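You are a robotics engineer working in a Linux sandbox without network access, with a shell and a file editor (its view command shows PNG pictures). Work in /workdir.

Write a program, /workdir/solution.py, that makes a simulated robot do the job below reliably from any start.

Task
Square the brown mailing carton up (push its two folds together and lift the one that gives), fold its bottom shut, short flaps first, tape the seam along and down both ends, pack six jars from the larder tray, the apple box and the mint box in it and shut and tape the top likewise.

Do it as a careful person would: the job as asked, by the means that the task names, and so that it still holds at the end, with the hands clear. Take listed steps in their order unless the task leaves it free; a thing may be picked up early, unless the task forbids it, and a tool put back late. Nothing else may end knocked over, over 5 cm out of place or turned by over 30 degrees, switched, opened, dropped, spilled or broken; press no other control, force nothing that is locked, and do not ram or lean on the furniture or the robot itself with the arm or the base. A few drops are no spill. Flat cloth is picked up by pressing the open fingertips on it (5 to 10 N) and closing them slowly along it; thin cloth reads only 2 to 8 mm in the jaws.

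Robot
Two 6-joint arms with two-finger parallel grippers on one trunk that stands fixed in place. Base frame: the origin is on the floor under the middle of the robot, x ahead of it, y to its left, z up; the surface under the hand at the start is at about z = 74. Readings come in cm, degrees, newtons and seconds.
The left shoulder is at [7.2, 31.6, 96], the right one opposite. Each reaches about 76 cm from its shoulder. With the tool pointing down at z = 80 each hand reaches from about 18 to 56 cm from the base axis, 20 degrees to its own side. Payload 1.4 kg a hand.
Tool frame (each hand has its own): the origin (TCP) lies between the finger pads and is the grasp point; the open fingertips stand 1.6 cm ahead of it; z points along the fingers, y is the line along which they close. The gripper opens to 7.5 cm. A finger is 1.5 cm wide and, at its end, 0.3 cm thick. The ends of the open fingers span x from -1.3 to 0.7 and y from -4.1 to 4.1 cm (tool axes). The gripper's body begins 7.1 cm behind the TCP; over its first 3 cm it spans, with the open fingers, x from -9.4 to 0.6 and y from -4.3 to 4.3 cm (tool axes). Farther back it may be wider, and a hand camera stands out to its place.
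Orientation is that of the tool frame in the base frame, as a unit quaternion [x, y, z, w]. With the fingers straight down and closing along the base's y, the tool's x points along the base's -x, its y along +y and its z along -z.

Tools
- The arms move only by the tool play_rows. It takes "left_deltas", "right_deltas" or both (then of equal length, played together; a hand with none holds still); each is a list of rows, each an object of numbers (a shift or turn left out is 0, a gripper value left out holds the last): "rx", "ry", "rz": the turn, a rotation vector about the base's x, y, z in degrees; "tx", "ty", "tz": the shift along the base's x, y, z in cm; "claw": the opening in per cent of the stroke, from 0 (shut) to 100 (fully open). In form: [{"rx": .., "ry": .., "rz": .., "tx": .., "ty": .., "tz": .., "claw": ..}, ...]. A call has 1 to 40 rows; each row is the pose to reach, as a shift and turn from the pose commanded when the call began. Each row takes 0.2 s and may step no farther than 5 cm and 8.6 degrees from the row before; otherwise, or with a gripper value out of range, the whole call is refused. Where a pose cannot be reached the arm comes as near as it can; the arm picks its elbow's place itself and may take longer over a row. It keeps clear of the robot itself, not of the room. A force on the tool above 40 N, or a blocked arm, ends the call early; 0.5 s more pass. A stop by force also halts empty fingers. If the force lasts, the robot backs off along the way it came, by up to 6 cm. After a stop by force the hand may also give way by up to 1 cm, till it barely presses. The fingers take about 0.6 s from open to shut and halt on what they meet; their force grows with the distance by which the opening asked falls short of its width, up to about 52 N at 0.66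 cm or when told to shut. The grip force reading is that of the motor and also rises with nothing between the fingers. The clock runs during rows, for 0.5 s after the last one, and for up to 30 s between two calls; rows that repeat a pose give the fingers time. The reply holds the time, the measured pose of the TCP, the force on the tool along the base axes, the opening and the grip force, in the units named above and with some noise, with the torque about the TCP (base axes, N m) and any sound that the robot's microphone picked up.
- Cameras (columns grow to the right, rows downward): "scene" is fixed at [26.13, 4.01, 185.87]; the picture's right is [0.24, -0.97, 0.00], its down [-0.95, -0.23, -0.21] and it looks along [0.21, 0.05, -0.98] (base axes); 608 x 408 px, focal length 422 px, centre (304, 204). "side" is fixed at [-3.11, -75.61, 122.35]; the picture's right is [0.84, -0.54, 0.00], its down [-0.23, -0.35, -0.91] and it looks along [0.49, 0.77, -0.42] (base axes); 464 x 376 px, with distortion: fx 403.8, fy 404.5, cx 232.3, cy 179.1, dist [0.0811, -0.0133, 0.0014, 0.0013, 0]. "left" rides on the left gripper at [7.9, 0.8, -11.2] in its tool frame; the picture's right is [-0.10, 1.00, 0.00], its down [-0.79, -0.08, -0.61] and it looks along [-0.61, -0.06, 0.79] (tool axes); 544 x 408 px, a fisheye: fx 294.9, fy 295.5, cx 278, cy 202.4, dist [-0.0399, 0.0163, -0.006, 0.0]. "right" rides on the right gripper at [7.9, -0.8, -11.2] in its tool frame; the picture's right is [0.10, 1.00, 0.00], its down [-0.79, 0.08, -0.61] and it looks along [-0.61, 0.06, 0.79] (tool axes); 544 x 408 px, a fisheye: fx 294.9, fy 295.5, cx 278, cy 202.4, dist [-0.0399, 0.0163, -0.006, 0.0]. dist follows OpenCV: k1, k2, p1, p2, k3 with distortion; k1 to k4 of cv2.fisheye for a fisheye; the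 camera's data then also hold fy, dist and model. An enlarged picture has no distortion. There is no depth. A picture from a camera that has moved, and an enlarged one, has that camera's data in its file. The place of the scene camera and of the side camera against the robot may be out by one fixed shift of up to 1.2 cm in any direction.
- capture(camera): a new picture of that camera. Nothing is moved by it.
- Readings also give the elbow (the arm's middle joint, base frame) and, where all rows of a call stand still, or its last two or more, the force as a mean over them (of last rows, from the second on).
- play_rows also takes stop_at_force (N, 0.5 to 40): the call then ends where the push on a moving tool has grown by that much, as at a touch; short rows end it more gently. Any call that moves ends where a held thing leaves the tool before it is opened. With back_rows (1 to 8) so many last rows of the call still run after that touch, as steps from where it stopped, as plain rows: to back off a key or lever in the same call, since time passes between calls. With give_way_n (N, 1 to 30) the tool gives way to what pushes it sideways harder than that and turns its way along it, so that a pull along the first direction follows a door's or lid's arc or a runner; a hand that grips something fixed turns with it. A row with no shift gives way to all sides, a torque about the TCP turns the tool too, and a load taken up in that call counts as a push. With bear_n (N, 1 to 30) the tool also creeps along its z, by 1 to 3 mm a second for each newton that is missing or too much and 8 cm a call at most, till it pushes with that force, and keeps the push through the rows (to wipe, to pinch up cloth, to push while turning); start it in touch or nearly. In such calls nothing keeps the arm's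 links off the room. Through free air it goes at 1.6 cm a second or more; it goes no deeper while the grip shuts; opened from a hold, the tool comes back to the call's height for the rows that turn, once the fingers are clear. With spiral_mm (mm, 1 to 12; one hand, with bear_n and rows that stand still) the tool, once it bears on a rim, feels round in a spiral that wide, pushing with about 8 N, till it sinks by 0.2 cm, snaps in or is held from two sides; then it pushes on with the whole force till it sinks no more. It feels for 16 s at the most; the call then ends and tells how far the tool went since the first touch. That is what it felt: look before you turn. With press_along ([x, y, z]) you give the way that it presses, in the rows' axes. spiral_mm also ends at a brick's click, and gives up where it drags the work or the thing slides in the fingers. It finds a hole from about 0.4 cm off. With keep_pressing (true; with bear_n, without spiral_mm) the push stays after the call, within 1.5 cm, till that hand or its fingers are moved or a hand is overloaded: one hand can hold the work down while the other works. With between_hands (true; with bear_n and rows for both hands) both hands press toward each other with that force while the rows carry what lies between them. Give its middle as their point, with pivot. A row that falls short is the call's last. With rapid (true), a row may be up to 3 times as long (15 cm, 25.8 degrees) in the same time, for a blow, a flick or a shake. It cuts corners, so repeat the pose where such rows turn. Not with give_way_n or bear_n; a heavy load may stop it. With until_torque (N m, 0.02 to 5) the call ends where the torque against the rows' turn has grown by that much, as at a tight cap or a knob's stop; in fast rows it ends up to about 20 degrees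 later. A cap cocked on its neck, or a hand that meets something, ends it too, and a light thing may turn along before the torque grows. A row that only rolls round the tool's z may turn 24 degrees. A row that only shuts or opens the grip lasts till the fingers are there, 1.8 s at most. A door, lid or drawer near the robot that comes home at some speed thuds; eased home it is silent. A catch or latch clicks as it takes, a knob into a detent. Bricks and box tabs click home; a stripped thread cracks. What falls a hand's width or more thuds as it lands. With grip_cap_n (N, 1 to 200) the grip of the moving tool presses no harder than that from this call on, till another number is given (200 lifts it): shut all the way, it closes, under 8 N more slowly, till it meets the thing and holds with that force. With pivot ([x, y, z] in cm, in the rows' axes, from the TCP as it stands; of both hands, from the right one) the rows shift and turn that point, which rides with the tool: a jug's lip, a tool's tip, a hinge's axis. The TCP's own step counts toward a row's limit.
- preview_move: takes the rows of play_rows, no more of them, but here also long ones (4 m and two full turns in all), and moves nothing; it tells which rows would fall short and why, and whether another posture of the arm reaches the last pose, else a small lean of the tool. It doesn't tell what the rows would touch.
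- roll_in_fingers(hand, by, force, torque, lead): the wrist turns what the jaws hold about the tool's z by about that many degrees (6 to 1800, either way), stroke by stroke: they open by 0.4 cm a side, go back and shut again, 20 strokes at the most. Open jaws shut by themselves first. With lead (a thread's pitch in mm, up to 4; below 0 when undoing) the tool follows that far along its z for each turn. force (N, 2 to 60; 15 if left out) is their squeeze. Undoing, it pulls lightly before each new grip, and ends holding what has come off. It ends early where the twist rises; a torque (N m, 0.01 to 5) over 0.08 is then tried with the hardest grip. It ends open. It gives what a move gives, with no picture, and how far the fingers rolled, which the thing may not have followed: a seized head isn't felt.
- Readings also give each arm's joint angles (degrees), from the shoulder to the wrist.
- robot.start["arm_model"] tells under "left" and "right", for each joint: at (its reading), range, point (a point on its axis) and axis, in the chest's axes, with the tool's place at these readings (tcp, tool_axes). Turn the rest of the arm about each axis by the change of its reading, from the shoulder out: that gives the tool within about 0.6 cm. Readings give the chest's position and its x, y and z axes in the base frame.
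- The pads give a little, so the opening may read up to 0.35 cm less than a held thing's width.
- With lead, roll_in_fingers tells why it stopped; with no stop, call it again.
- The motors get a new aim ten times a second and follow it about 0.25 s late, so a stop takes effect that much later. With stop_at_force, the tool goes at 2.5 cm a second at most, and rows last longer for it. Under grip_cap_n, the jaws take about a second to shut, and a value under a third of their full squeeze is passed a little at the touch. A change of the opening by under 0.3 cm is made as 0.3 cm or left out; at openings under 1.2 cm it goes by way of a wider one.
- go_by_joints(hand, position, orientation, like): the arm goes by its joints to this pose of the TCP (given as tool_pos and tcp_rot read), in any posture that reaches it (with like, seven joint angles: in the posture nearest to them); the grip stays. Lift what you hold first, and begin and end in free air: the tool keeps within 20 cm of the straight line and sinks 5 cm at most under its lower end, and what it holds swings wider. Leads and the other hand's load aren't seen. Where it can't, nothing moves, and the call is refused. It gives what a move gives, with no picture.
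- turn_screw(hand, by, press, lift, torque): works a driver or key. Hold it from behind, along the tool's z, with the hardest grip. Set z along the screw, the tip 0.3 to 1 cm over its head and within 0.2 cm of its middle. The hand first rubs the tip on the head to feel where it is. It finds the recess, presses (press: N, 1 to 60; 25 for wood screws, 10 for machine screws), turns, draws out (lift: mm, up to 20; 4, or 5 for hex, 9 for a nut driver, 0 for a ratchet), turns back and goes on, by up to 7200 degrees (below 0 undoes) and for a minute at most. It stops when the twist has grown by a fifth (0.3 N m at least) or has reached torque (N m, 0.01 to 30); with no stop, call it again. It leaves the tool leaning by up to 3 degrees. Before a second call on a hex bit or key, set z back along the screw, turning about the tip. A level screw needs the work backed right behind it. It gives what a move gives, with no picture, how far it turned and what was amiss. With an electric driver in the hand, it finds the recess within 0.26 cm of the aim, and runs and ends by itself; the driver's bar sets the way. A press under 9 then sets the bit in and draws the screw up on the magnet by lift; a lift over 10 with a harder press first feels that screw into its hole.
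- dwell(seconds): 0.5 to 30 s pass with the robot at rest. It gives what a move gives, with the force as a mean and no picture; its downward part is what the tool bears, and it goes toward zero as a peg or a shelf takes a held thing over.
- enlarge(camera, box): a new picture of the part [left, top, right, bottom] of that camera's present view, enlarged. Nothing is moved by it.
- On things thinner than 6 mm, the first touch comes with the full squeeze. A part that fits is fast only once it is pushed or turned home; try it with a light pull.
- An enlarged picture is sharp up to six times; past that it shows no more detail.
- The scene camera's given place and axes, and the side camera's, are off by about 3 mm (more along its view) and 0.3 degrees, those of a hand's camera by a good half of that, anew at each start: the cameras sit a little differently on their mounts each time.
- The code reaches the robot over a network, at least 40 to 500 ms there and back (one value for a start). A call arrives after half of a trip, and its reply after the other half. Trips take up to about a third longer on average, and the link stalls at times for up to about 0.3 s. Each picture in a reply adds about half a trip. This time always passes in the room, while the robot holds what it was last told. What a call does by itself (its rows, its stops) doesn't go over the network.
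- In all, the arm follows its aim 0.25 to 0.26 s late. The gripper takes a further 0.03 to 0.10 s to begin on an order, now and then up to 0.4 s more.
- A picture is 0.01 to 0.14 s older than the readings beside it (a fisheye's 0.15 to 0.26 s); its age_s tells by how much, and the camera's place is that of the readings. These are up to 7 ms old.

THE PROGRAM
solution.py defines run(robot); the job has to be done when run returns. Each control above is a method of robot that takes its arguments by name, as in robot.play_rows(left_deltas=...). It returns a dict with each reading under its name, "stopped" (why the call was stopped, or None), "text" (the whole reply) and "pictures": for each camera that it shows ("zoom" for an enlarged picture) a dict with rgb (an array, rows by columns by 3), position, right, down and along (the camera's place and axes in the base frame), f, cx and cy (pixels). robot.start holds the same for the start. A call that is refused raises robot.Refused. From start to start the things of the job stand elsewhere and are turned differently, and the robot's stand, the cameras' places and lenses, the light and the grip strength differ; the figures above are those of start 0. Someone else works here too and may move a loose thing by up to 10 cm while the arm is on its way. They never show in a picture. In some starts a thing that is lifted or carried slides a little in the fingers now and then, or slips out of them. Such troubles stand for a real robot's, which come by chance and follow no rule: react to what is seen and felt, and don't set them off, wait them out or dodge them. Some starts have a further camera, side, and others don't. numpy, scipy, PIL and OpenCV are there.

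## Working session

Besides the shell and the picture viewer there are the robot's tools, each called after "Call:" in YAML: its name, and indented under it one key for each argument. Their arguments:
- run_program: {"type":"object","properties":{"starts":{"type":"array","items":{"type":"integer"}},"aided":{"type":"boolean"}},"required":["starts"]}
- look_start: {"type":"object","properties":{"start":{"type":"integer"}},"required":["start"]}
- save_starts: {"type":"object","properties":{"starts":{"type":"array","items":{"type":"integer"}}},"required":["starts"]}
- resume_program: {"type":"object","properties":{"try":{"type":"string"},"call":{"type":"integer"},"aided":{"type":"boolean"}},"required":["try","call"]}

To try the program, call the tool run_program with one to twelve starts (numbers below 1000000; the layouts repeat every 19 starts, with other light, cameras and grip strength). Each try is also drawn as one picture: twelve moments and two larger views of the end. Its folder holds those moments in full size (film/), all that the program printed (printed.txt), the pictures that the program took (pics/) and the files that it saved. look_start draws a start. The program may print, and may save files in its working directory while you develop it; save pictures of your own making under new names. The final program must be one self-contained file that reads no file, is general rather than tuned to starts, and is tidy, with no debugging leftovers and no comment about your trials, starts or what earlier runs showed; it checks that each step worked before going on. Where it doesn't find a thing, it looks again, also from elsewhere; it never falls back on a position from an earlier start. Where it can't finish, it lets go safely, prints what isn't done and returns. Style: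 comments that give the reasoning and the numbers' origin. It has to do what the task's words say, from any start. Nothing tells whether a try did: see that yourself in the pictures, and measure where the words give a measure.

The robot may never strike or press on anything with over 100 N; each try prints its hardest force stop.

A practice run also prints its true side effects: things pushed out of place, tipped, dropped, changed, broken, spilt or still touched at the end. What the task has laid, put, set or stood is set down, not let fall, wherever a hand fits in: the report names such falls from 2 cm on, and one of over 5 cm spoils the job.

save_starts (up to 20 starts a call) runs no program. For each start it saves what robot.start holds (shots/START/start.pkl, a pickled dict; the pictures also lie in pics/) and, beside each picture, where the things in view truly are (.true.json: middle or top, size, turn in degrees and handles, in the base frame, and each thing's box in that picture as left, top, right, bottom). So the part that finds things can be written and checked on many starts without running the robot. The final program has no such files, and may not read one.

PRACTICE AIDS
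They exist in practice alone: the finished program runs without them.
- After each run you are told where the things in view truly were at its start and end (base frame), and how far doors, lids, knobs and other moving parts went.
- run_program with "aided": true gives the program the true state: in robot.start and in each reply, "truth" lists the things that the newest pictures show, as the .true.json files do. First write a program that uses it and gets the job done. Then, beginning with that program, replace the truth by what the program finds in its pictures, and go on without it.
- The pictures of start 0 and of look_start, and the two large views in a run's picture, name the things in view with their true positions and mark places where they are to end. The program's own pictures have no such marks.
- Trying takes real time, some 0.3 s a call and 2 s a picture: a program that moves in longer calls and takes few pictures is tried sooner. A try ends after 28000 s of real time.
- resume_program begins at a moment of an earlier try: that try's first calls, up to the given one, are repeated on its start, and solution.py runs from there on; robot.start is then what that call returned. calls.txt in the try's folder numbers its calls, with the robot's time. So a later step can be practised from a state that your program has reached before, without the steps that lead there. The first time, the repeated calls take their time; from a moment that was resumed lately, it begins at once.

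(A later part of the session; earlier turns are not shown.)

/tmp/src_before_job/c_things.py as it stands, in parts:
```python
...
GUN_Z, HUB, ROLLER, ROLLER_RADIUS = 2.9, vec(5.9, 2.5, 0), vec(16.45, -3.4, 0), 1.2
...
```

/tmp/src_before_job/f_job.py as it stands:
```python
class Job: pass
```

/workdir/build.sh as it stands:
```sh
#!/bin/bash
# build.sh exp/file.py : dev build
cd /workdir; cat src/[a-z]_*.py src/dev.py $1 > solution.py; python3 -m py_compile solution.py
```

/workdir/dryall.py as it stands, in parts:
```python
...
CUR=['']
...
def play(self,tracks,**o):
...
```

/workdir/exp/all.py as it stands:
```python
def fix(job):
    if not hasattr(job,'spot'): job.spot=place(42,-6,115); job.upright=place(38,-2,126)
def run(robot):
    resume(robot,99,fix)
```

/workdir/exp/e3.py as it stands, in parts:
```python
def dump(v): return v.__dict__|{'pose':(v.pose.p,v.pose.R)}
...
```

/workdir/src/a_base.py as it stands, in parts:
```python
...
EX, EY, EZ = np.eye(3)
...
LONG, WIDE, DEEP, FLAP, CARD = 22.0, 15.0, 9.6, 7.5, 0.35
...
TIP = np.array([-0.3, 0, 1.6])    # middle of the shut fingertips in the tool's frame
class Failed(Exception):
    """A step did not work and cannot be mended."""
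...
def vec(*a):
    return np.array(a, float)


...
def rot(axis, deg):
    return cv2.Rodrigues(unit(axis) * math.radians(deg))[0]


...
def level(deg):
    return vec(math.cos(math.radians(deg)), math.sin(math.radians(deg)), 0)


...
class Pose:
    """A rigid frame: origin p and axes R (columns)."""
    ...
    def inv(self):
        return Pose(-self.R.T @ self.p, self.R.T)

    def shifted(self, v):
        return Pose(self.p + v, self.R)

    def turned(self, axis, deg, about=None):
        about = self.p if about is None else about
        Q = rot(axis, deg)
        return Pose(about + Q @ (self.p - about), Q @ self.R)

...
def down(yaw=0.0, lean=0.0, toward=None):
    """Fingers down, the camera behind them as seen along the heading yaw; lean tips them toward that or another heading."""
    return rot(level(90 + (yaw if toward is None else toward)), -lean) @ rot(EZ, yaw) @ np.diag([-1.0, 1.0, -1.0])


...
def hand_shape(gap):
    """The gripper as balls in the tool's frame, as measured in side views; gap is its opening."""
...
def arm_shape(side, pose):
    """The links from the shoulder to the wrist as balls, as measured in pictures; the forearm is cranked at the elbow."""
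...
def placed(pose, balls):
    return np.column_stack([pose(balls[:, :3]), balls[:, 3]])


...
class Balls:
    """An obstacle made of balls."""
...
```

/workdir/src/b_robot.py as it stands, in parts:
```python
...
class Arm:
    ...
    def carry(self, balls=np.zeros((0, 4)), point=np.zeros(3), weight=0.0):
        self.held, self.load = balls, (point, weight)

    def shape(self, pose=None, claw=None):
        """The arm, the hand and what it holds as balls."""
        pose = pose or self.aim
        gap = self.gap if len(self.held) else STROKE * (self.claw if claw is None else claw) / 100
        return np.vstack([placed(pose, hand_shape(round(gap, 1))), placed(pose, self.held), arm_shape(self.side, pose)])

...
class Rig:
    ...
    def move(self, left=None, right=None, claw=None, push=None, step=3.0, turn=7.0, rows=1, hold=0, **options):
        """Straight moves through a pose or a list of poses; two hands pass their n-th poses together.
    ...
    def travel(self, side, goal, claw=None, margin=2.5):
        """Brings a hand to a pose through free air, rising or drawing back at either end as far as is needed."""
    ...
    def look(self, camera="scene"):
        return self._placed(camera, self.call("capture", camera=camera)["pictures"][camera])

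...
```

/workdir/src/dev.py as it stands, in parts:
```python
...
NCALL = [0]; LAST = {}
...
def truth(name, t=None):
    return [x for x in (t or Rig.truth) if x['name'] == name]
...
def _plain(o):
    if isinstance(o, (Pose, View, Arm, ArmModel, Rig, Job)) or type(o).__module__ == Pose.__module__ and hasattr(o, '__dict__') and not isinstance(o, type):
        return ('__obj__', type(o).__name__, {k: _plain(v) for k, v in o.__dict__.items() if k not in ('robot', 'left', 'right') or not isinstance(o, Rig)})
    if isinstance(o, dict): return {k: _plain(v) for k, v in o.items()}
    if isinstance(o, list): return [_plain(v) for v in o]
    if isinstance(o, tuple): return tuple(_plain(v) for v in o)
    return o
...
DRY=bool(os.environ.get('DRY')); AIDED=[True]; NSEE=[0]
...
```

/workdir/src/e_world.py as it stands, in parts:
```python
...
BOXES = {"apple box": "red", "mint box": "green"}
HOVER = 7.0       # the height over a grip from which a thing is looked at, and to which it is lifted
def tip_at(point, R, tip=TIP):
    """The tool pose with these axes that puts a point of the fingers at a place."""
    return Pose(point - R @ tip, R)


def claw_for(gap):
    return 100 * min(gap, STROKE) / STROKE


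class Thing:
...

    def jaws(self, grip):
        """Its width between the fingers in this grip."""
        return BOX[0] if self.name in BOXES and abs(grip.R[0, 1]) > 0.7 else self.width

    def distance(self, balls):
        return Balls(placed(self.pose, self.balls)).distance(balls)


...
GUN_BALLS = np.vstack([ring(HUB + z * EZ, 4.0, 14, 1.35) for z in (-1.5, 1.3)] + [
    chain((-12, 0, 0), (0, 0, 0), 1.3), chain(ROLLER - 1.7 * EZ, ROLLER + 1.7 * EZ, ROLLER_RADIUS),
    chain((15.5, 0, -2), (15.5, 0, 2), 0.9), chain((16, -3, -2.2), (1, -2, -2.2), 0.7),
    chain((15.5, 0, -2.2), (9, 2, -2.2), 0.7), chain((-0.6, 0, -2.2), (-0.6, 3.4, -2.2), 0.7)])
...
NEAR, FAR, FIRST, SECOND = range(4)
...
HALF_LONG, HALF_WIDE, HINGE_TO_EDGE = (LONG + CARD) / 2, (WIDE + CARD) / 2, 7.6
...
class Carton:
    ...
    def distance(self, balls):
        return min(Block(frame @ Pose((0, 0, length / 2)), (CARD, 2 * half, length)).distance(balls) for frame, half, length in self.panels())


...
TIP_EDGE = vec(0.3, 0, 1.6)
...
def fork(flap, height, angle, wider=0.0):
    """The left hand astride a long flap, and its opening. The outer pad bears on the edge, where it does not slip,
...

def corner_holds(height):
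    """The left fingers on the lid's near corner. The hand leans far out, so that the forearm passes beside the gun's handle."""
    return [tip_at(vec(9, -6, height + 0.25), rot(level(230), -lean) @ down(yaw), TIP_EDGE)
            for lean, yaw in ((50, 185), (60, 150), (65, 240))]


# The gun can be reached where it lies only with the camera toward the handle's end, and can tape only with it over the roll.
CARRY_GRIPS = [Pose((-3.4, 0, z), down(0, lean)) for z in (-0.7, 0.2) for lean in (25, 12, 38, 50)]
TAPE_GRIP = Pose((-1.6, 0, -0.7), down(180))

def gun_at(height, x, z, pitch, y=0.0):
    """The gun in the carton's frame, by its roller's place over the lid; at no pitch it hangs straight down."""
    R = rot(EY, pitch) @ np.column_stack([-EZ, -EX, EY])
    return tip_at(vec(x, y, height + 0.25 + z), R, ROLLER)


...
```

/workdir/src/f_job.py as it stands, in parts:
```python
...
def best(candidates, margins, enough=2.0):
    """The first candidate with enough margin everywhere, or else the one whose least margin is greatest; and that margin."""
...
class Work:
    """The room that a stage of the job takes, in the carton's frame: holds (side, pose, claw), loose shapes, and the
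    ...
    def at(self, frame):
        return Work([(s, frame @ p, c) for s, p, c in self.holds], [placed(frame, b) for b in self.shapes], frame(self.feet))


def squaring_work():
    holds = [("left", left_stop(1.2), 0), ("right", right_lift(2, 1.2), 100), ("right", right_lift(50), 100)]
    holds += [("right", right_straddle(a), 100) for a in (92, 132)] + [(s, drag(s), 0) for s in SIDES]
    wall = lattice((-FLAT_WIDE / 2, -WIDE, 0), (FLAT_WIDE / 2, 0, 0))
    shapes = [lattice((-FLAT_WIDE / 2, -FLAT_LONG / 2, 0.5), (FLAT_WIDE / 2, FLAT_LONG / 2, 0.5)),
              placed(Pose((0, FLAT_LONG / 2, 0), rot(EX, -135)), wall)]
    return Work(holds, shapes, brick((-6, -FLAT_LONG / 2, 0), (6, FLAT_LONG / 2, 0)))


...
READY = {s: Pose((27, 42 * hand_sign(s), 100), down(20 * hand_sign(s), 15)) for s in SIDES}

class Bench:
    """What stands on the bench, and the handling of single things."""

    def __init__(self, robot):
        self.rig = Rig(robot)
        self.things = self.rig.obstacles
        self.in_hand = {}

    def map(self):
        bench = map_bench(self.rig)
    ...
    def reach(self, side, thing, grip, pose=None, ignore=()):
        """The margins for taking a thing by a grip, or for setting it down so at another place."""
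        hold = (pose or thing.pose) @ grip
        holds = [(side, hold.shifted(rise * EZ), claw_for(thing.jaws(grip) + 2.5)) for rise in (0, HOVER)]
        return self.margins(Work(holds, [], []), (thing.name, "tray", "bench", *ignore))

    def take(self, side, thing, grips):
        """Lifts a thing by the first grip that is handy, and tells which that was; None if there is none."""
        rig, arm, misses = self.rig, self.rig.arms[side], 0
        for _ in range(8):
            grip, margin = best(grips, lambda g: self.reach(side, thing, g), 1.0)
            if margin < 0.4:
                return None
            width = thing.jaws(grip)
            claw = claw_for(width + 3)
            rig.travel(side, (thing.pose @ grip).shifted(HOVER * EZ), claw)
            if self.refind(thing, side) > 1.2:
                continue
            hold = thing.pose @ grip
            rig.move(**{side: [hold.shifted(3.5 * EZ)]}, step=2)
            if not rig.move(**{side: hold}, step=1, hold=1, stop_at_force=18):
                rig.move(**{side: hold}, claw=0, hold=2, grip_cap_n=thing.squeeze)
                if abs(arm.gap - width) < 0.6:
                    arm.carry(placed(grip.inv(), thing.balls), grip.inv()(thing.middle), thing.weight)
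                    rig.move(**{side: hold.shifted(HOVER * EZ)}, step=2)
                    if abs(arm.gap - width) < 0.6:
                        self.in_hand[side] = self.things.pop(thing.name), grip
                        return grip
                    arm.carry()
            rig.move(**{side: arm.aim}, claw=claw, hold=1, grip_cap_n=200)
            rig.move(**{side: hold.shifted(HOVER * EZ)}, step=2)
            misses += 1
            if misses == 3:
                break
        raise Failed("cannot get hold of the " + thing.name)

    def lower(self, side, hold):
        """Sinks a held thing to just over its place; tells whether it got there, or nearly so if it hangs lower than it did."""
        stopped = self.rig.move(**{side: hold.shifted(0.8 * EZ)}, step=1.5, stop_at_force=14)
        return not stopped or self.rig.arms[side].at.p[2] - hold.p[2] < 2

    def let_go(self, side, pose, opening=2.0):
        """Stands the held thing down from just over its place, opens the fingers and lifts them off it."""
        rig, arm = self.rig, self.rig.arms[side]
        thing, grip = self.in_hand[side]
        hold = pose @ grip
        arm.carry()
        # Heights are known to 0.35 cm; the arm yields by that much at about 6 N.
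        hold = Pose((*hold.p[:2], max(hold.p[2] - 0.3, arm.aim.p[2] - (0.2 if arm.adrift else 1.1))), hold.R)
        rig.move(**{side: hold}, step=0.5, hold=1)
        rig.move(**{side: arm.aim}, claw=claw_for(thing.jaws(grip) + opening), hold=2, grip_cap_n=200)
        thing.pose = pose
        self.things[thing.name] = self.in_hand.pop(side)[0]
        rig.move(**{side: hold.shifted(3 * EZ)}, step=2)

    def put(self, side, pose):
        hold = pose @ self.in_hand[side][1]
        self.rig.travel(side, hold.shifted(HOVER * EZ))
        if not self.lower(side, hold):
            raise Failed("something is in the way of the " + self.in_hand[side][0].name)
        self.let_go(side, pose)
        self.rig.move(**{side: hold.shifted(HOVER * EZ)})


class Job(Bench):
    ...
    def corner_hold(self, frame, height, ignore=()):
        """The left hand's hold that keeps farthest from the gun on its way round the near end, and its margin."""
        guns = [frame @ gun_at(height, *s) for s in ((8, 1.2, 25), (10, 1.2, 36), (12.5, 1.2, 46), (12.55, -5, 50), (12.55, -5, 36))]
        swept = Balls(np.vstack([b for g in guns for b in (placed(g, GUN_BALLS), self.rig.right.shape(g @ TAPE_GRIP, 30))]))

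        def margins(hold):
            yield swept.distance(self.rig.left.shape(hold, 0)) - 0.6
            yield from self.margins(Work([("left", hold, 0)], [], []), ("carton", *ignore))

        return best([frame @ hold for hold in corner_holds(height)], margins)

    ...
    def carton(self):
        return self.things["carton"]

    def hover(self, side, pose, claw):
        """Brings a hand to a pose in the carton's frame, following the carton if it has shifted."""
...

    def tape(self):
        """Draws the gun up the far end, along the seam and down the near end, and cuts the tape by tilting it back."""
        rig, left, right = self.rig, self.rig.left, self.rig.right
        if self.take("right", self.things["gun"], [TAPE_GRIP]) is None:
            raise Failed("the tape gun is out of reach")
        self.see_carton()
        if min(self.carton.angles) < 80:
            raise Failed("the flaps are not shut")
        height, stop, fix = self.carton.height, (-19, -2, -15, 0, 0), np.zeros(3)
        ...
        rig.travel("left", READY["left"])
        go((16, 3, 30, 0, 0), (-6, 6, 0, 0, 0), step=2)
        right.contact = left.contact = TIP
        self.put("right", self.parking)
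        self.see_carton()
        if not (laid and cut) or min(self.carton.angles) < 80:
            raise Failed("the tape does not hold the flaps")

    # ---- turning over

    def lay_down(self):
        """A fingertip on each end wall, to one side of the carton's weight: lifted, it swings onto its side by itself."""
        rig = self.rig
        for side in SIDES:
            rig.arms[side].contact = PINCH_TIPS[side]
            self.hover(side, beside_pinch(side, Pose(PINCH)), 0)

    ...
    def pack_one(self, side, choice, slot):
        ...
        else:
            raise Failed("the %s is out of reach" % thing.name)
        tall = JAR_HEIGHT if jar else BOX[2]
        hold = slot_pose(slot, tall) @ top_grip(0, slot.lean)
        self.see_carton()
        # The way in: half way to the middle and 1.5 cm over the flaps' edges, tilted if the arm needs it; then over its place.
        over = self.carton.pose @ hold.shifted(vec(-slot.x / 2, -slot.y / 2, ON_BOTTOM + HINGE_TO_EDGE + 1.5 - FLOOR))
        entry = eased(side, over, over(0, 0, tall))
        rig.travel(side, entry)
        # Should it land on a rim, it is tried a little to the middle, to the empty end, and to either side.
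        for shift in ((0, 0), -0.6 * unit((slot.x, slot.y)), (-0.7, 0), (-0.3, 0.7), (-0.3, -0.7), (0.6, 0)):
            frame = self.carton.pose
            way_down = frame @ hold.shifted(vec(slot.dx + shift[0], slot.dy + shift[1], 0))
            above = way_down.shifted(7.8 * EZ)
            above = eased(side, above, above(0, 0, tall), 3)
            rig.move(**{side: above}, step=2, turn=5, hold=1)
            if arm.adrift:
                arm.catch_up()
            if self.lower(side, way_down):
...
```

```bash
cd /workdir && python3 - <<'E'
p='src/e_world.py'; s=open(p).read()
a=s.index('def corner_holds'); b=s.index('# The gun can be reached where')
s=s[:a]+'''def corner_holds(height):
    """The left fingers on the lid's near corner. The hand leans far out, so that the forearm passes beside the gun's handle;
    the fingers stay side by side, since the edge of one that lies flat on the lid digs into it."""
    return [tip_at(vec(9.3, -6.3, height + 0.25), rot(level(90 + toward), -lean) @ down(toward + roll), TIP_EDGE)
            for lean, toward, roll in ((55, 140, 30), (60, 140, 15), (64, 130, 15))]


'''+s[b:]
s=s.replace('''

def gun_at(''','''# The roller's way round the near corner (x, height over the lid, the gun's pitch), clear of the corner itself.
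ROUND_CORNER = ((10.3, 1.5, 38), (12.2, 1.5, 44), (13.1, 0.6, 48), (13.1, -1.3, 50))


def gun_at(''')
open(p,'w').write(s)

p='src/f_job.py'; s=open(p).read()
a=s.index('        guns = [frame @ gun_at(height, *s) for s in ((8, 1.2, 25)'); b=s.index('        return best([frame @ hold for hold in corner_holds')
s=s[:a]+'''        guns = [frame @ gun_at(height, *s) for s in ((8, 1.2, 25), *ROUND_CORNER, (12.55, -5, 50), (12.55, -5, 36))]
        swept = Balls(np.vstack([b for g in guns for b in (placed(g, GUN_BALLS), self.rig.right.shape(g @ TAPE_GRIP, 30))]))

        def margins(hold):
            yield swept.distance(arm_shape("left", hold)) - 1.8     # the handle's end sways by that much
            yield swept.distance(placed(hold, hand_shape(0.0))) - 0.5
            yield from self.margins(Work([("left", hold, 0)], [], []), ("carton", *ignore))

'''+s[b:]

a=s.index('    def tape(self):'); b=s.index('    # ---- turning over')
s=s[:a]+'''    def press_long(self):
        """Both long flaps, which rest over half shut, are pressed level by the left hand's two fingertips."""
        rig, height = self.rig, self.carton.height
        pose, gap = fork(SECOND, height, 90, 1.5)
        rig.left.contact = TIP_EDGE
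        self.hover("left", pose.shifted(7.5 * EZ), claw_for(gap))
        rig.move(left=self.carton.pose @ pose, push=-7 * EZ, step=0.8)
        rig.move(left=rig.left.aim, push=-20 * EZ, rows=3)
        self.carton.angles = [90] * 4

    def fetch_gun(self):
        """Brings the gun to the carton's far end, hanging as it should."""
        for _ in range(4):
            if self.take("right", self.things["gun"], [TAPE_GRIP]) is None:
                raise Failed("the tape gun is out of reach")
            self.hover("right", gun_at(self.carton.height, *GUN_START) @ TAPE_GRIP, 0)
            if not self.slid("right"):
                return
            self.put("right", self.parking)
        raise Failed("the tape gun keeps sliding in the fingers")

    def tape(self):
        """With the left hand on the shut flaps: lays strips of tape till one is whole."""
        rig = self.rig
        for attempt in range(3):
            if attempt:
                self.press_long()
            self.fetch_gun()
            if min(self.carton.angles) < 80:
                raise Failed("the flaps are not shut")
            strip = Strip(rig, self.carton)
            whole = strip.begin()
            if whole:
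                # The tape now holds the flaps; the left hand makes way and holds the carton by its corner.
                corner, _ = self.corner_hold(self.carton.pose, self.carton.height)
                rig.move(left=rig.left.aim.shifted(2.5 * EZ), push=0, step=1)
                rig.move(left=corner.shifted(2 * EZ), claw=0)
                rig.move(left=corner, step=0.7)
                rig.move(left=corner, push=-15 * EZ, rows=3)
                whole = strip.end()
            strip.let_up()
            rig.move(left=rig.left.aim.shifted(2.5 * EZ), push=0, step=1)
            rig.move(left=rig.left.aim.shifted(4 * EZ - 3 * rig.left.aim.R[:, 2]), step=1.5)
            rig.travel("left", READY["left"])
            strip.leave()
            rig.right.contact = rig.left.contact = TIP
            self.put("right", self.parking)
            self.see_carton()
            self.note("strip", whole, strip.harder)
            if whole and min(self.carton.angles) > 80:
                return
        raise Failed("the tape does not hold the flaps")

'''+s[b:]

s=s.replace('''class Bench:
''','''GUN_START = (-19, -2, -15)


class Strip:
    """One strip of tape: up the far end, along the seam and down the near end, where tilting the gun back cuts it.

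    The tape takes from 3 N on, and is heard coming off the roll. A push would make the roller jump at the corners,
    so it is lifted round them.
    """
    END = HALF_LONG + CARD / 2 + ROLLER_RADIUS

    def __init__(self, rig, carton):
        self.rig, self.frame, self.height = rig, carton.pose, carton.height
        self.stop, self.fix, self.harder = (*GUN_START, 0, 0), np.zeros(3), 1.0
        rig.right.contact, rig.heard = TAPE_GRIP.inv()(ROLLER), ""

    def miss(self):
        """From the roller to where it should be."""
        arm = self.rig.right
        return vec(self.stop[0], 0, self.stop[1] + self.height + 0.25) - self.frame.inv()(arm.at(arm.contact))

    def go(self, *stops, step=0.8):
        """Each stop: the roller's x and height over the lid, the gun's pitch, and the push along x and z. Tells what was heard."""
        rows, before = [], len(self.rig.heard)
        for goal in stops:
            change = np.abs(np.subtract(goal, self.stop))
            n = math.ceil(max(math.hypot(*change[:2]) / step, change[2] / 4, change[3:].max() / 2, 0.1))
            for x, z, pitch, along, up in np.linspace(self.stop, goal, n + 1)[1:]:
                gun = self.frame @ gun_at(self.height, x, z, pitch).shifted(self.fix)
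                rows.append((gun @ TAPE_GRIP, 0, self.harder * self.frame.R @ vec(along, 0, up)))
            self.stop = goal
        self.rig.play(dict(right=rows + rows[-1:]))
        Bench.note(self, "roller", self.stop[:2], self.miss())
        return self.rig.heard[before:]

    def settle(self, keep):
        """Friction leaves the roller, 18 cm from the fingers, up to a centimetre off: aim that much further."""
        for _ in range(3):
            if np.abs(self.miss()).max() < 0.45:
                break
            self.fix += 0.8 * self.miss()
            self.go(self.stop)
        self.fix *= keep

    def lay(self, *stops):
        """Rolls on under pressure; where no tape comes off, goes over it again harder. Tells whether the strip goes on."""
        back = self.stop
        for _ in range(3):
            heard = self.go(*stops)
            if "snap" in self.rig.heard or np.abs(self.miss()).max() > 2:
                break
            if "rip" in heard:
                return True
            self.harder += 0.2
            self.go(back)
        return False

    def begin(self):
        end = self.END
        self.go((-end - 1, -5, -10, 0, 0), step=1.5)
        self.settle(EY)
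        if not self.lay((-end, -5, -10, 6.5, 0), (-end, -4.4, -9, 6.5, 0.7)):
            return False
        self.go((-end, -0.9, -3, 6.5, 0.7))
        self.go((-12.7, -0.7, -3, 0.5, 0), (-12.7, 1, -1, 0.5, 0), (-11.8, 1.7, 0, 0, 0), (-10.2, 1.7, 0, 0, 0))
        self.settle(EX + EY)
        self.go((-10.2, 1.2, 0, 0, -8))
        self.fix[0] = 0
        return self.lay((-3, 1.2, 5, 0.5, -8))

    def end(self):
        end = self.END
        if not (self.lay((4, 1.2, 12, 0.5, -8)) and self.lay((8, 1.2, 25, 0.5, -8), (10.1, 1.2, 36, 0.3, -7.5))):
            return False
        # On the lid the roller reads 0.35 cm low; any more or less is an error of height that holds for the corner too.
        self.frame = self.frame.shifted(np.clip(0.35 - self.miss()[2], -0.7, 0.7) * EZ)
        self.go(*[(*stop, 0, 0) for stop in ROUND_CORNER])
        self.settle(EY + EZ)
        self.harder = 1.0
        self.go((end, -1.3, 50, -6, 0))
        self.fix[2] = 0
        return self.lay((end, -5.1, 50, -6, -0.5)) and any("snap" in self.go((end, -5.1, pitch, -5, 0)) for pitch in (42, 34, 26))

    def let_up(self):
        """Takes the roller off the carton, wherever the strip has ended."""
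        x, z, pitch = self.stop[:3]
        if z < 0:
            self.go((math.copysign(13.2, x), z, pitch, 0, 0), (math.copysign(16, x), z, min(pitch, 30), 0, 0))
        else:
            self.go((x, z + 0.5, pitch, 0, 0), (x, z + 6, min(pitch, 30), 0, 0))

    def leave(self):
        self.go((self.stop[0], 6, self.stop[2], 0, 0), (-6, 8, 0, 0, 0), step=2)


class Bench:
''')

s=s.replace('''    def put(self, side, pose):
        hold = pose @ self.in_hand[side][1]
        self.rig.travel(side, hold.shifted(HOVER * EZ))
        if not self.lower(side, hold):
''','''    def put(self, side, pose):
        hold = pose @ self.in_hand[side][1]
        self.rig.travel(side, hold.shifted(self.in_hand[side][0].lift * EZ))
        self.slid(side)
        if not self.lower(side, hold):
''')
s=s.replace("self.rig.arms[side].at.p[2] - hold.p[2] < 2","self.rig.arms[side].at.p[2] - hold.p[2] < (3.5 if self.in_hand[side][0].name == \"gun\" else 2)")
s=s.replace('''                    arm.carry(placed(grip.inv(), thing.balls), grip.inv()(thing.middle), thing.weight)
                    rig.move(**{side: hold.shifted(HOVER * EZ)}, step=2)
''','''                    arm.carry(thing.carried(grip), grip.inv()(thing.middle), thing.weight)
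                    rig.move(**{side: hold.shifted(thing.lift * EZ)}, step=2)
''')
s=s.replace('''        rig.travel(side, entry)
''','''        rig.travel(side, entry)
        self.slid(side)
''')
open(p,'w').write(s)

p='src/e_world.py'; s=open(p).read()
s=s.replace('''
    def jaws(self, grip):''','''        self.lift = 14 if name == "gun" else HOVER       # the gun's nose may droop in the fingers

    def carried(self, grip):
        """The room that it needs in the tool's frame; for the gun, that includes 30 degrees of droop."""
        drooped = [placed(Pose().turned(EY, 30, grip.p), self.balls[::2])] * (self.name == "gun")
        return placed(grip.inv(), np.vstack([self.balls] + drooped))

    def jaws(self, grip):''')
open(p,'w').write(s)

p='src/dev.py'; s=open(p).read()
s+='''
def _slid(self,side):
    if DRY: return False
    thing,grip=self.in_hand[side]; arm=self.rig.arms[side]; v=self.rig.look(side); want=arm.at@grip.inv()
    mid=want(2.33,1.62,0) if thing.name=='gun' else want(0,0,-3.3 if thing.name not in BOXES else -3.6)
    n={'gun':'red tape gun'}.get(thing.name,'jar' if thing.name.startswith('jar') else thing.name)
    t=min(truth(n),key=lambda t:np.linalg.norm(t['centre']+self.off-mid),default=None)
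    d=np.full(3,np.nan) if t is None else arm.at.R.T@(t['centre']+self.off-mid)
    cv2.imwrite('held%03d.png'%NCALL[0],v.rgb[...,::-1])
    pickle.dump(dict(view=_plain({k:x for k,x in v.__dict__.items() if k!='rgb'}),thing=_plain(thing),grip=_plain(grip),arm=_plain(arm),true=t,d=d),open('held%03d.pkl'%NCALL[0],'wb'))
    self.note('held',thing.name,'off in tool',d.round(1),'tilt',t and t.get('tilt'),'gap',arm.gap)
    return np.linalg.norm(d)>1.6
if not hasattr(Bench,'slid'): Bench.slid=_slid
'''
open(p,'w').write(s)
E
grep -n "hand_shape(0" src/*.py | head -3; ./build.sh exp/all.py; cat dryall.py | head -60
```

```text
src/f_job.py:391:            yield swept.distance(placed(hold, hand_shape(0.0))) - 0.5
"""kinematic dry run of the whole job on layout N: python3 dryall.py N [v]"""
import runpy, pickle, os, sys, json, numpy as np, glob, io, contextlib
from scipy.spatial.transform import Rotation
os.environ['DRY']='1'; os.makedirs('/tmp/dry', exist_ok=True)
G = runpy.run_path('/workdir/solution.py'); G = G['run'].__globals__; globals().update({k:v for k,v in G.items() if not k.startswith('__')})
N=int(sys.argv[1]); V=len(sys.argv)>2
LAY={0:(19,36.5),1:(29,21.5),2:(24,26.5),3:(24,26.5),4:(29,21.5),5:(29,41.5),6:(24,21.5),7:(19,26.5),11:(19,26.5),8:(14,26.5),9:(34,31.5),10:(19,31.5),18:(19,31.5),12:(19,36.5),16:(19,36.5),13:(24,36.5),14:(24,41.5),15:(24,41.5),17:(24,31.5)}
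S = pickle.load(open(f'/workdir/shots/{N}/start.pkl', 'rb')); S.pop('truth',None)
D={}; JARS=set()
for f in glob.glob(f'/workdir/shots/{N}/pics/*.true.json'):
    for t in json.load(open(f))['things']:
        if t['name']=='jar': JARS.add(tuple(t['centre']))
        else: D[t['name']]=t
class Mock:
    class Refused(Exception): pass
    start = S; width=0.35
    def __init__(s): s.t = 0; s.claw=dict(left=100,right=100); s.w=dict(left=0,right=0); s.told={k:Pose(S[k+'_tool_pos'],Rotation.from_quat(S[k+'_tcp_rot']).as_matrix()) for k in SIDES}
    def reply(s):
        r = dict(stopped=None, text='heard: rip snap', time=s.t, pictures={})
        for k in SIDES:
            p = s.told[k]; q = solve_arm(k, p)[0]
            r.update({k+'_joint angles': np.insert(q, 2, 0), k+'_tool_pos': p.p, k+'_tcp_rot': Rotation.from_matrix(p.R).as_quat(), k+'_ft_force': [0,0,7], k+'_moment': [0,0,0], k+'_finger_gap': max(s.claw[k]*.075,s.w[k]), k+'_finger_force': 0})
        return r
    def play_rows(s, **a):
        for k in SIDES:
            rows = a.get(k+'_deltas')
            if not rows: continue
            p0 = last = s.told[k]; assert len(rows) <= 40
            for r in rows:
                p = Pose(p0.p + [r['tx'], r['ty'], r['tz']], from_rotvec([r['rx'], r['ry'], r['rz']]) @ p0.R)
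                d, an = last.gap(p); assert d <= 5 and an <= 8.6, (d, an); assert 0<=r['claw']<=100; last = p
            s.told[k] = last; s.claw[k] = r['claw']; n = len(rows)
            if r['claw']>0: s.w[k]=0
            elif 'grip_cap_n' in a: s.w[k]=.35 if a['grip_cap_n']==20 else s.width
        s.t += 0.2*n + 0.7
        return s.reply()
    def dwell(s, seconds): s.t += seconds; return s.reply()
m = Mock()
def survey(self):
    self.rig.move(**PARK, step=4.5, turn=8.2); e,ty=LAY[N]; self.corner=vec(e,ty-92); T=self.things
    T['card']=Block(Pose((e+57,0,TABLE)),(10,200,70)); c=D['brown mailing carton']
    self.flat=place(*c['centre'][:2],c['yaw']+90)@Pose((0,-7.55,0)); T['carton']=flat_block(self.flat)
    T['gun']=Thing('gun',place(e+26+N%3-1,ty-60+N%4-1.5,(N*7)%30-11,TABLE+GUN_Z),GUN_BALLS,3.7,vec(4,1.5,0),2.2)
    for k,p in enumerate(sorted(JARS)): T['jar %d'%k]=Thing('jar %d'%k,Pose((*p[:2],81)),JAR_BALLS,1.5,vec(0,0,-3.3),5)
    T['tray']=Block(Pose((e+25.5,ty,TABLE+.7)),(25.8,18.4,1.4))
    for n in BOXES: T[n]=Thing(n,place(*D[n]['centre'][:2],D[n]['yaw'],81.2),BOX_BALLS,.5,vec(0,0,-3.6),3.4)
Bench.survey=survey; Bench.refind=lambda *a:0
_j=Thing.jaws
CUR=['']
def jaws(s,g): m.width=_j(s,g); CUR[0]=s.name; return m.width
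Thing.jaws=jaws
_p=G['_play']; import traceback
def play(self,tracks,**o):
    fr=[f for f in traceback.extract_stack() if 'solution' in f.filename and f.name not in ('move','<lambda>')]; where='%s:%d'%(fr[-1].name,fr[-1].lineno)+(' <%s:%d'%(fr[-2].name,fr[-2].lineno) if len(fr)>1 else '')
    n=len(next(iter(tracks.values()))); worst={}
    for k in range(n):
        B={s:a.shape(*tracks[s][k][:2]) if s in tracks else a.shape() for s,a in self.arms.items()}
        for s in tracks:
            c={name:t.distance(B[s]) for name,t in self.obstacles.items()}; c['arm']=Balls(B['left']).distance(B['right']); c['room']=self.arms[s].room(tracks[s][k][0],tracks[s][k][2])/2
            for name,v in c.items(): worst[s[0],name]=min(worst.get((s[0],name),99),v)
```

```bash
cd /workdir && python3 - <<'E'
p='src/f_job.py'; s=open(p).read()
s=s.replace('''        swept = Balls(np.vstack([b for g in guns for b in (placed(g, GUN_BALLS), self.rig.right.shape(g @ TAPE_GRIP, 30))]))
''','''        swept = Balls(np.vstack([b for g in guns for b in (
            placed(g, GUN_BALLS), placed(g @ TAPE_GRIP, hand_shape(2.2)), arm_shape("right", g @ TAPE_GRIP))]))
''')
s=s.replace('''        rig.right.contact, rig.heard = TAPE_GRIP.inv()(ROLLER), ""
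''','''        rig.right.contact, rig.right.held, rig.heard = TAPE_GRIP.inv()(ROLLER), placed(TAPE_GRIP.inv(), GUN_BALLS), ""
''')
s=s.replace('''        hold = pose @ self.in_hand[side][1]
        self.rig.travel(side, hold.shifted(self.in_hand[side][0].lift * EZ))
''','''        thing, grip = self.in_hand[side]
        hold, self.rig.arms[side].held = pose @ grip, thing.carried(grip)
        self.rig.travel(side, hold.shifted(thing.lift * EZ))
''')
s=s.replace('''"something is in the way of the " + self.in_hand[side][0].name)''','''"something is in the way of the " + thing.name)''')
s=s.replace('''for rise in (0, HOVER)]
        return self.margins''','''for rise in (0, thing.lift)]
        return self.margins''')
open(p,'w').write(s)
s=open('dryall.py').read()
s=s.replace("text='heard: rip snap'","text='heard: rip'+' snap'*SNAP[0]").replace("class Mock:","SNAP=[0]\n_go=Strip.go\ndef go(s,*st,**k): SNAP[0]=int(st[-1][2]==42); return _go(s,*st,**k)\nStrip.go=go\nclass Mock:")
open('dryall.py','w').write(s)
E
./build.sh exp/all.py; sed -n 64,90p dryall.py; (time python3 dryall.py 2 | tail -30) 2>&1 | cut -c1-200
```

```text
            for name,v in c.items(): worst[s[0],name]=min(worst.get((s[0],name),99),v)
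    free=fr[-1].name in ('travel','pack_one') or 'pack_one' in where and fr[-1].name=='let_go'
    bad={k:round(float(v),1) for k,v in worst.items() if v<(0.0 if free or k[1] not in ('carton','bench') else -2.5) and not (fr[-1].name in ('take','let_go') and k[1]==CUR[0])}
    if bad: print('  LIMIT [%d]'%G['NCALL'][0],where,bad)
    return _p(self,tracks,**o)
Rig.play=play; Rig.call=lambda self,name,**a:(G['NCALL'].__setitem__(0,G['NCALL'][0]+1),G['_call'](self,name,**a))[1]
os.chdir('/tmp/dry'); buf = io.StringIO()
try:
    with contextlib.redirect_stdout(buf): G['run'](m)
finally:
    L = [l for l in buf.getvalue().split('\n') if l and (V or any(w in l for w in ('LIMIT','FAILED','margins','park','nearer')))]
    print('LAYOUT',N,LAY[N],'time %.0f calls %d'%(m.t,G['NCALL'][0])); print('\n'.join(L[:200 if V else 30]))
LAYOUT 2 (24, 26.5) time 337 calls 145
[1] 0s margins 2.19 2.15 2.06 7.37
  LIMIT [5] take:1488 <clear_gun:1597 {('r', 'bench'): -7.2}
[6] 0s gun park 2.25
  LIMIT [7] lower:1502 <put:1524 {('r', 'bench'): -8.4}
flat (39.8 -6.8 -20) lane (41.5 -10.5 -10) standing (40.0 -8.0 126) spot (42.0 -6.0 115) upright (40.0 -1.0 134) parking (36.0 -48.0 50) cpu 0
  LIMIT [83] take:1488 <fetch_gun:1856 {('r', 'bench'): -6.3}
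  LIMIT [94] lower:1502 <put:1524 {('r', 'bench'): -7.5}
  LIMIT [106] take:1488 <fetch_gun:1856 {('r', 'bench'): -6.3}
  LIMIT [117] lower:1502 <put:1524 {('r', 'bench'): -7.5}
  LIMIT [129] take:1488 <fetch_gun:1856 {('r', 'bench'): -6.3}
  LIMIT [140] lower:1502 <put:1524 {('r', 'bench'): -7.5}
FAILED tape the tape does not hold the flaps

real	0m12.905s
user	0m12.805s
sys	0m0.180s
```

```bash
cd /workdir && python3 - <<'E'
s=open('dryall.py').read()
s=s.replace("Strip.go=go\n","Strip.go=go; Strip.miss=lambda s:np.zeros(3)\n")
s=s.replace("    if bad: print","    if fr[-1].name in ('take','lower','let_go') and CUR[0]=='gun': bad.pop(('r','bench'),0)\n    if bad: print")
open('dryall.py','w').write(s)
E
for i in 0 1 3 4 5 6 7 8 9 10 11 12 13 14 15 16 17 18 2; do echo $i; done | xargs -P2 -I{} sh -c 'python3 dryall.py {} 2>&1 | grep -v "gun park\|nearer" | cut -c1-170 > /tmp/dry{}.txt'; for i in $(seq 0 18); do cat /tmp/dry$i.txt | sed 's/\[1\] 0s //' | tr '\n' ' ' | cut -c1-520; echo; done
```

```text
LAYOUT 0 (19, 36.5) time 720 calls 323 margins 2.19 2.15 2.05 7.37 flat (41.4 6.1 3) lane (43.0 -1.5 5) standing (40.0 -8.0 126) spot (42.0 -6.0 115) upright (40.0 -1.0 134) parking (28.0 -42.0 60) cpu 2 

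LAYOUT 1 (29, 21.5) time 769 calls 344 margins 2.19 2.15 2.46 4.16 flat (46.0 -17.8 -23) lane (46.0 -16.5 -15) standing (40.0 -8.0 126) spot (42.0 -6.0 115) upright (40.0 -1.0 134) parking (34.0 -54.0 40) cpu 1   LIMIT [191] lower:1502 <put:1524 {('l', 'tray'): -0.2}   LIMIT [216] lower:1502 <put:1524 {('l', 'tray'): -0.2} 

LAYOUT 2 (24, 26.5) time 718 calls 322 margins 2.19 2.15 2.06 7.37 flat (39.8 -6.8 -20) lane (41.5 -10.5 -10) standing (40.0 -8.0 126) spot (42.0 -6.0 115) upright (40.0 -1.0 134) parking (36.0 -48.0 50) cpu 0 

LAYOUT 3 (24, 26.5) time 737 calls 333 margins 2.19 2.15 3.2 7.37 flat (44.0 -6.1 12) lane (44.5 -12.0 10) standing (40.0 -8.0 126) spot (42.0 -6.0 115) upright (40.0 -1.0 134) parking (32.0 -48.0 50) cpu 0 

LAYOUT 4 (29, 21.5) time 762 calls 344 margins 2.19 2.15 2.59 4.16 flat (44.2 -8.5 -20) lane (44.5 -15.0 -15) standing (40.0 -8.0 126) spot (42.0 -6.0 115) upright (40.0 -1.0 134) parking (36.0 -50.0 40) cpu 1   LIMIT [191] lower:1502 <put:1524 {('l', 'tray'): -0.2}   LIMIT [216] lower:1502 <put:1524 {('l', 'tray'): -0.2} 

LAYOUT 5 (29, 41.5) time 757 calls 344 margins 2.19 2.15 2.06 6.9 flat (49.6 11.4 0) lane (49.0 3.0 10) standing (40.0 -8.0 126) spot (42.0 -6.0 115) upright (40.0 -1.0 134) parking (34.0 -44.0 70) cpu 1   LIMIT [33] press:1663 <square:1693 {('r', 'room'): -3.8}   LIMIT [34] press:1663 <square:1693 {('r', 'room'): -8.0}   LIMIT [191] lower:1502 <put:1524 {('l', 'tray'): -0.2}   LIMIT [215] lower:1502 <put:1524 {('l', 'tray'): -0.2} 

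LAYOUT 6 (24, 21.5) time 745 calls 326 margins 2.19 1.83 2.63 4.16 flat (42.0 -17.1 -6) lane (41.5 -16.5 -5) standing (40.0 -8.0 126) spot (42.0 -6.0 115) upright (38.0 -4.0 126) parking (28.0 -50.0 30) cpu 2 

LAYOUT 7 (19, 26.5) time 715 calls 322 margins 2.19 2.15 2.49 7.37 flat (38.1 -4.9 -11) lane (40.0 -12.0 -10) standing (40.0 -8.0 126) spot (42.0 -6.0 115) upright (40.0 -1.0 134) parking (26.0 -50.0 50) cpu 1 

LAYOUT 8 (14, 26.5) time 703 calls 312 margins 2.19 2.15 2.01 7.37 flat (34.8 -4.4 -3) lane (41.5 -10.5 -5) standing (40.0 -8.0 126) spot (42.0 -6.0 115) upright (40.0 -1.0 134) parking (28.0 -48.0 50) cpu 1   LIMIT [272] travel:521 <hover:1751 {('r', 'card'): -1.0} 

LAYOUT 9 (34, 31.5) time 772 calls 355 margins 1.06 1.47 2.43 2.44 flat (49.1 1.2 -23) lane (47.5 -6.0 -15) standing (44.0 -8.0 126) spot (42.0 -6.0 110) upright (43.0 1.0 130) parking (38.0 -46.0 60) cpu 0   LIMIT [178] lower:1502 <put:1524 {('l', 'tray'): -0.2}   LIMIT [202] lower:1502 <put:1524 {('l', 'tray'): -0.2}   LIMIT [226] lower:1502 <put:1524 {('l', 'tray'): -0.2} 

LAYOUT 10 (19, 31.5) time 695 calls 311 margins 2.19 2.28 2.19 7.37 flat (36.0 -2.4 -8) lane (40.0 -6.0 0) standing (40.0 -8.0 126) spot (42.0 -6.0 115) upright (40.0 -1.0 138) parking (26.0 -44.0 50) cpu 1 

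LAYOUT 11 (19, 26.5) time 716 calls 323 margins 2.19 2.15 2.81 7.37 flat (39.1 -3.2 3) lane (40.0 -12.0 5) standing (40.0 -8.0 126) spot (42.0 -6.0 115) upright (40.0 -1.0 134) parking (28.0 -50.0 50) cpu 1 

LAYOUT 12 (19, 36.5) time 734 calls 317 margins 2.19 2.15 2.54 7.37 flat (36.7 -1.8 -20) lane (40.0 -3.0 5) standing (40.0 -8.0 126) spot (42.0 -6.0 115) upright (40.0 -1.0 134) parking (24.0 -52.0 10) cpu 3 

LAYOUT 13 (24, 36.5) time 699 calls 311 margins 2.19 2.15 2.13 7.37 flat (46.8 -0.8 23) lane (47.5 -1.5 15) standing (40.0 -8.0 126) spot (42.0 -6.0 115) upright (40.0 -1.0 134) parking (32.0 -40.0 50) cpu 1 

LAYOUT 14 (24, 41.5) time 716 calls 322 margins 2.19 2.0 2.06 7.37 flat (48.1 9.9 0) lane (49.0 3.0 10) standing (40.0 -8.0 126) spot (42.0 -6.0 115) upright (40.0 0.0 138) parking (32.0 -42.0 70) cpu 1   LIMIT [33] press:1663 <square:1693 {('r', 'room'): -3.8}   LIMIT [34] press:1663 <square:1693 {('r', 'room'): -8.0}   LIMIT [204] lower:1502 <put:1524 {('l', 'tray'): -0.2} 

LAYOUT 15 (24, 41.5) time 710 calls 321 margins 2.19 2.0 2.54 7.37 flat (43.8 9.6 2) lane (44.5 3.0 15) standing (40.0 -8.0 126) spot (42.0 -6.0 115) upright (40.0 0.0 138) parking (34.0 -42.0 70) cpu 1   LIMIT [204] lower:1502 <put:1524 {('l', 'tray'): -0.2} 

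LAYOUT 16 (19, 36.5) time 703 calls 312 margins 2.19 2.15 2.09 7.37 flat (39.8 1.1 -5) lane (40.0 -1.5 10) standing (40.0 -8.0 126) spot (42.0 -6.0 115) upright (40.0 -1.0 134) parking (30.0 -40.0 60) cpu 1 

LAYOUT 17 (24, 31.5) time 703 calls 312 margins 2.19 2.15 2.28 7.37 flat (45.2 -2.4 26) lane (46.0 -6.0 15) standing (40.0 -8.0 126) spot (42.0 -6.0 115) upright (40.0 -1.0 134) parking (34.0 -46.0 60) cpu 0 

LAYOUT 18 (19, 31.5) time 704 calls 312 margins 2.19 2.28 2.38 7.37 flat (41.6 -0.7 18) lane (41.5 -6.0 15) standing (40.0 -8.0 126) spot (42.0 -6.0 115) upright (40.0 -1.0 138) parking (28.0 -44.0 60) cpu 1 
```

```bash
cd /workdir && sed -i 's/("right", right_lift(2, 1.2), 100), ("right", right_lift(50), 100)\]/("right", right_lift(2, 1.2), 100)] + [("right", right_lift(a), 100) for a in (50, 90)]/' src/f_job.py && ./build.sh exp/all.py && for i in 5 14; do python3 dryall.py $i | cut -c1-200 & done; wait
```

```text
LAYOUT 5 (29, 41.5) time 758 calls 344
[1] 0s margins 2.19 2.15 2.16 6.9
[6] 0s gun park 2.13
flat (49.6 11.4 0) lane (44.5 4.5 15) standing (40.0 -8.0 126) spot (42.0 -6.0 115) upright (40.0 -1.0 134) parking (34.0 -44.0 70) cpu 1
[190] 0s nearer [56.  37.3 81. ] 2.5
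  LIMIT [191] lower:1502 <put:1524 {('l', 'tray'): -0.2}
[214] 0s nearer [56.  41.7 81. ] 1.57
  LIMIT [215] lower:1502 <put:1524 {('l', 'tray'): -0.2}
[253] 0s nearer [ 56.  -37.3  81.2] 1.51
LAYOUT 14 (24, 41.5) time 717 calls 322
[1] 0s margins 2.19 2.0 2.54 7.37
[6] 0s gun park 2.32
flat (48.1 9.9 0) lane (44.5 3.0 15) standing (40.0 -8.0 126) spot (42.0 -6.0 115) upright (40.0 0.0 138) parking (32.0 -42.0 70) cpu 1
[203] 0s nearer [54.  45.7 81. ] 2.5
  LIMIT [204] lower:1502 <put:1524 {('l', 'tray'): -0.2}
```

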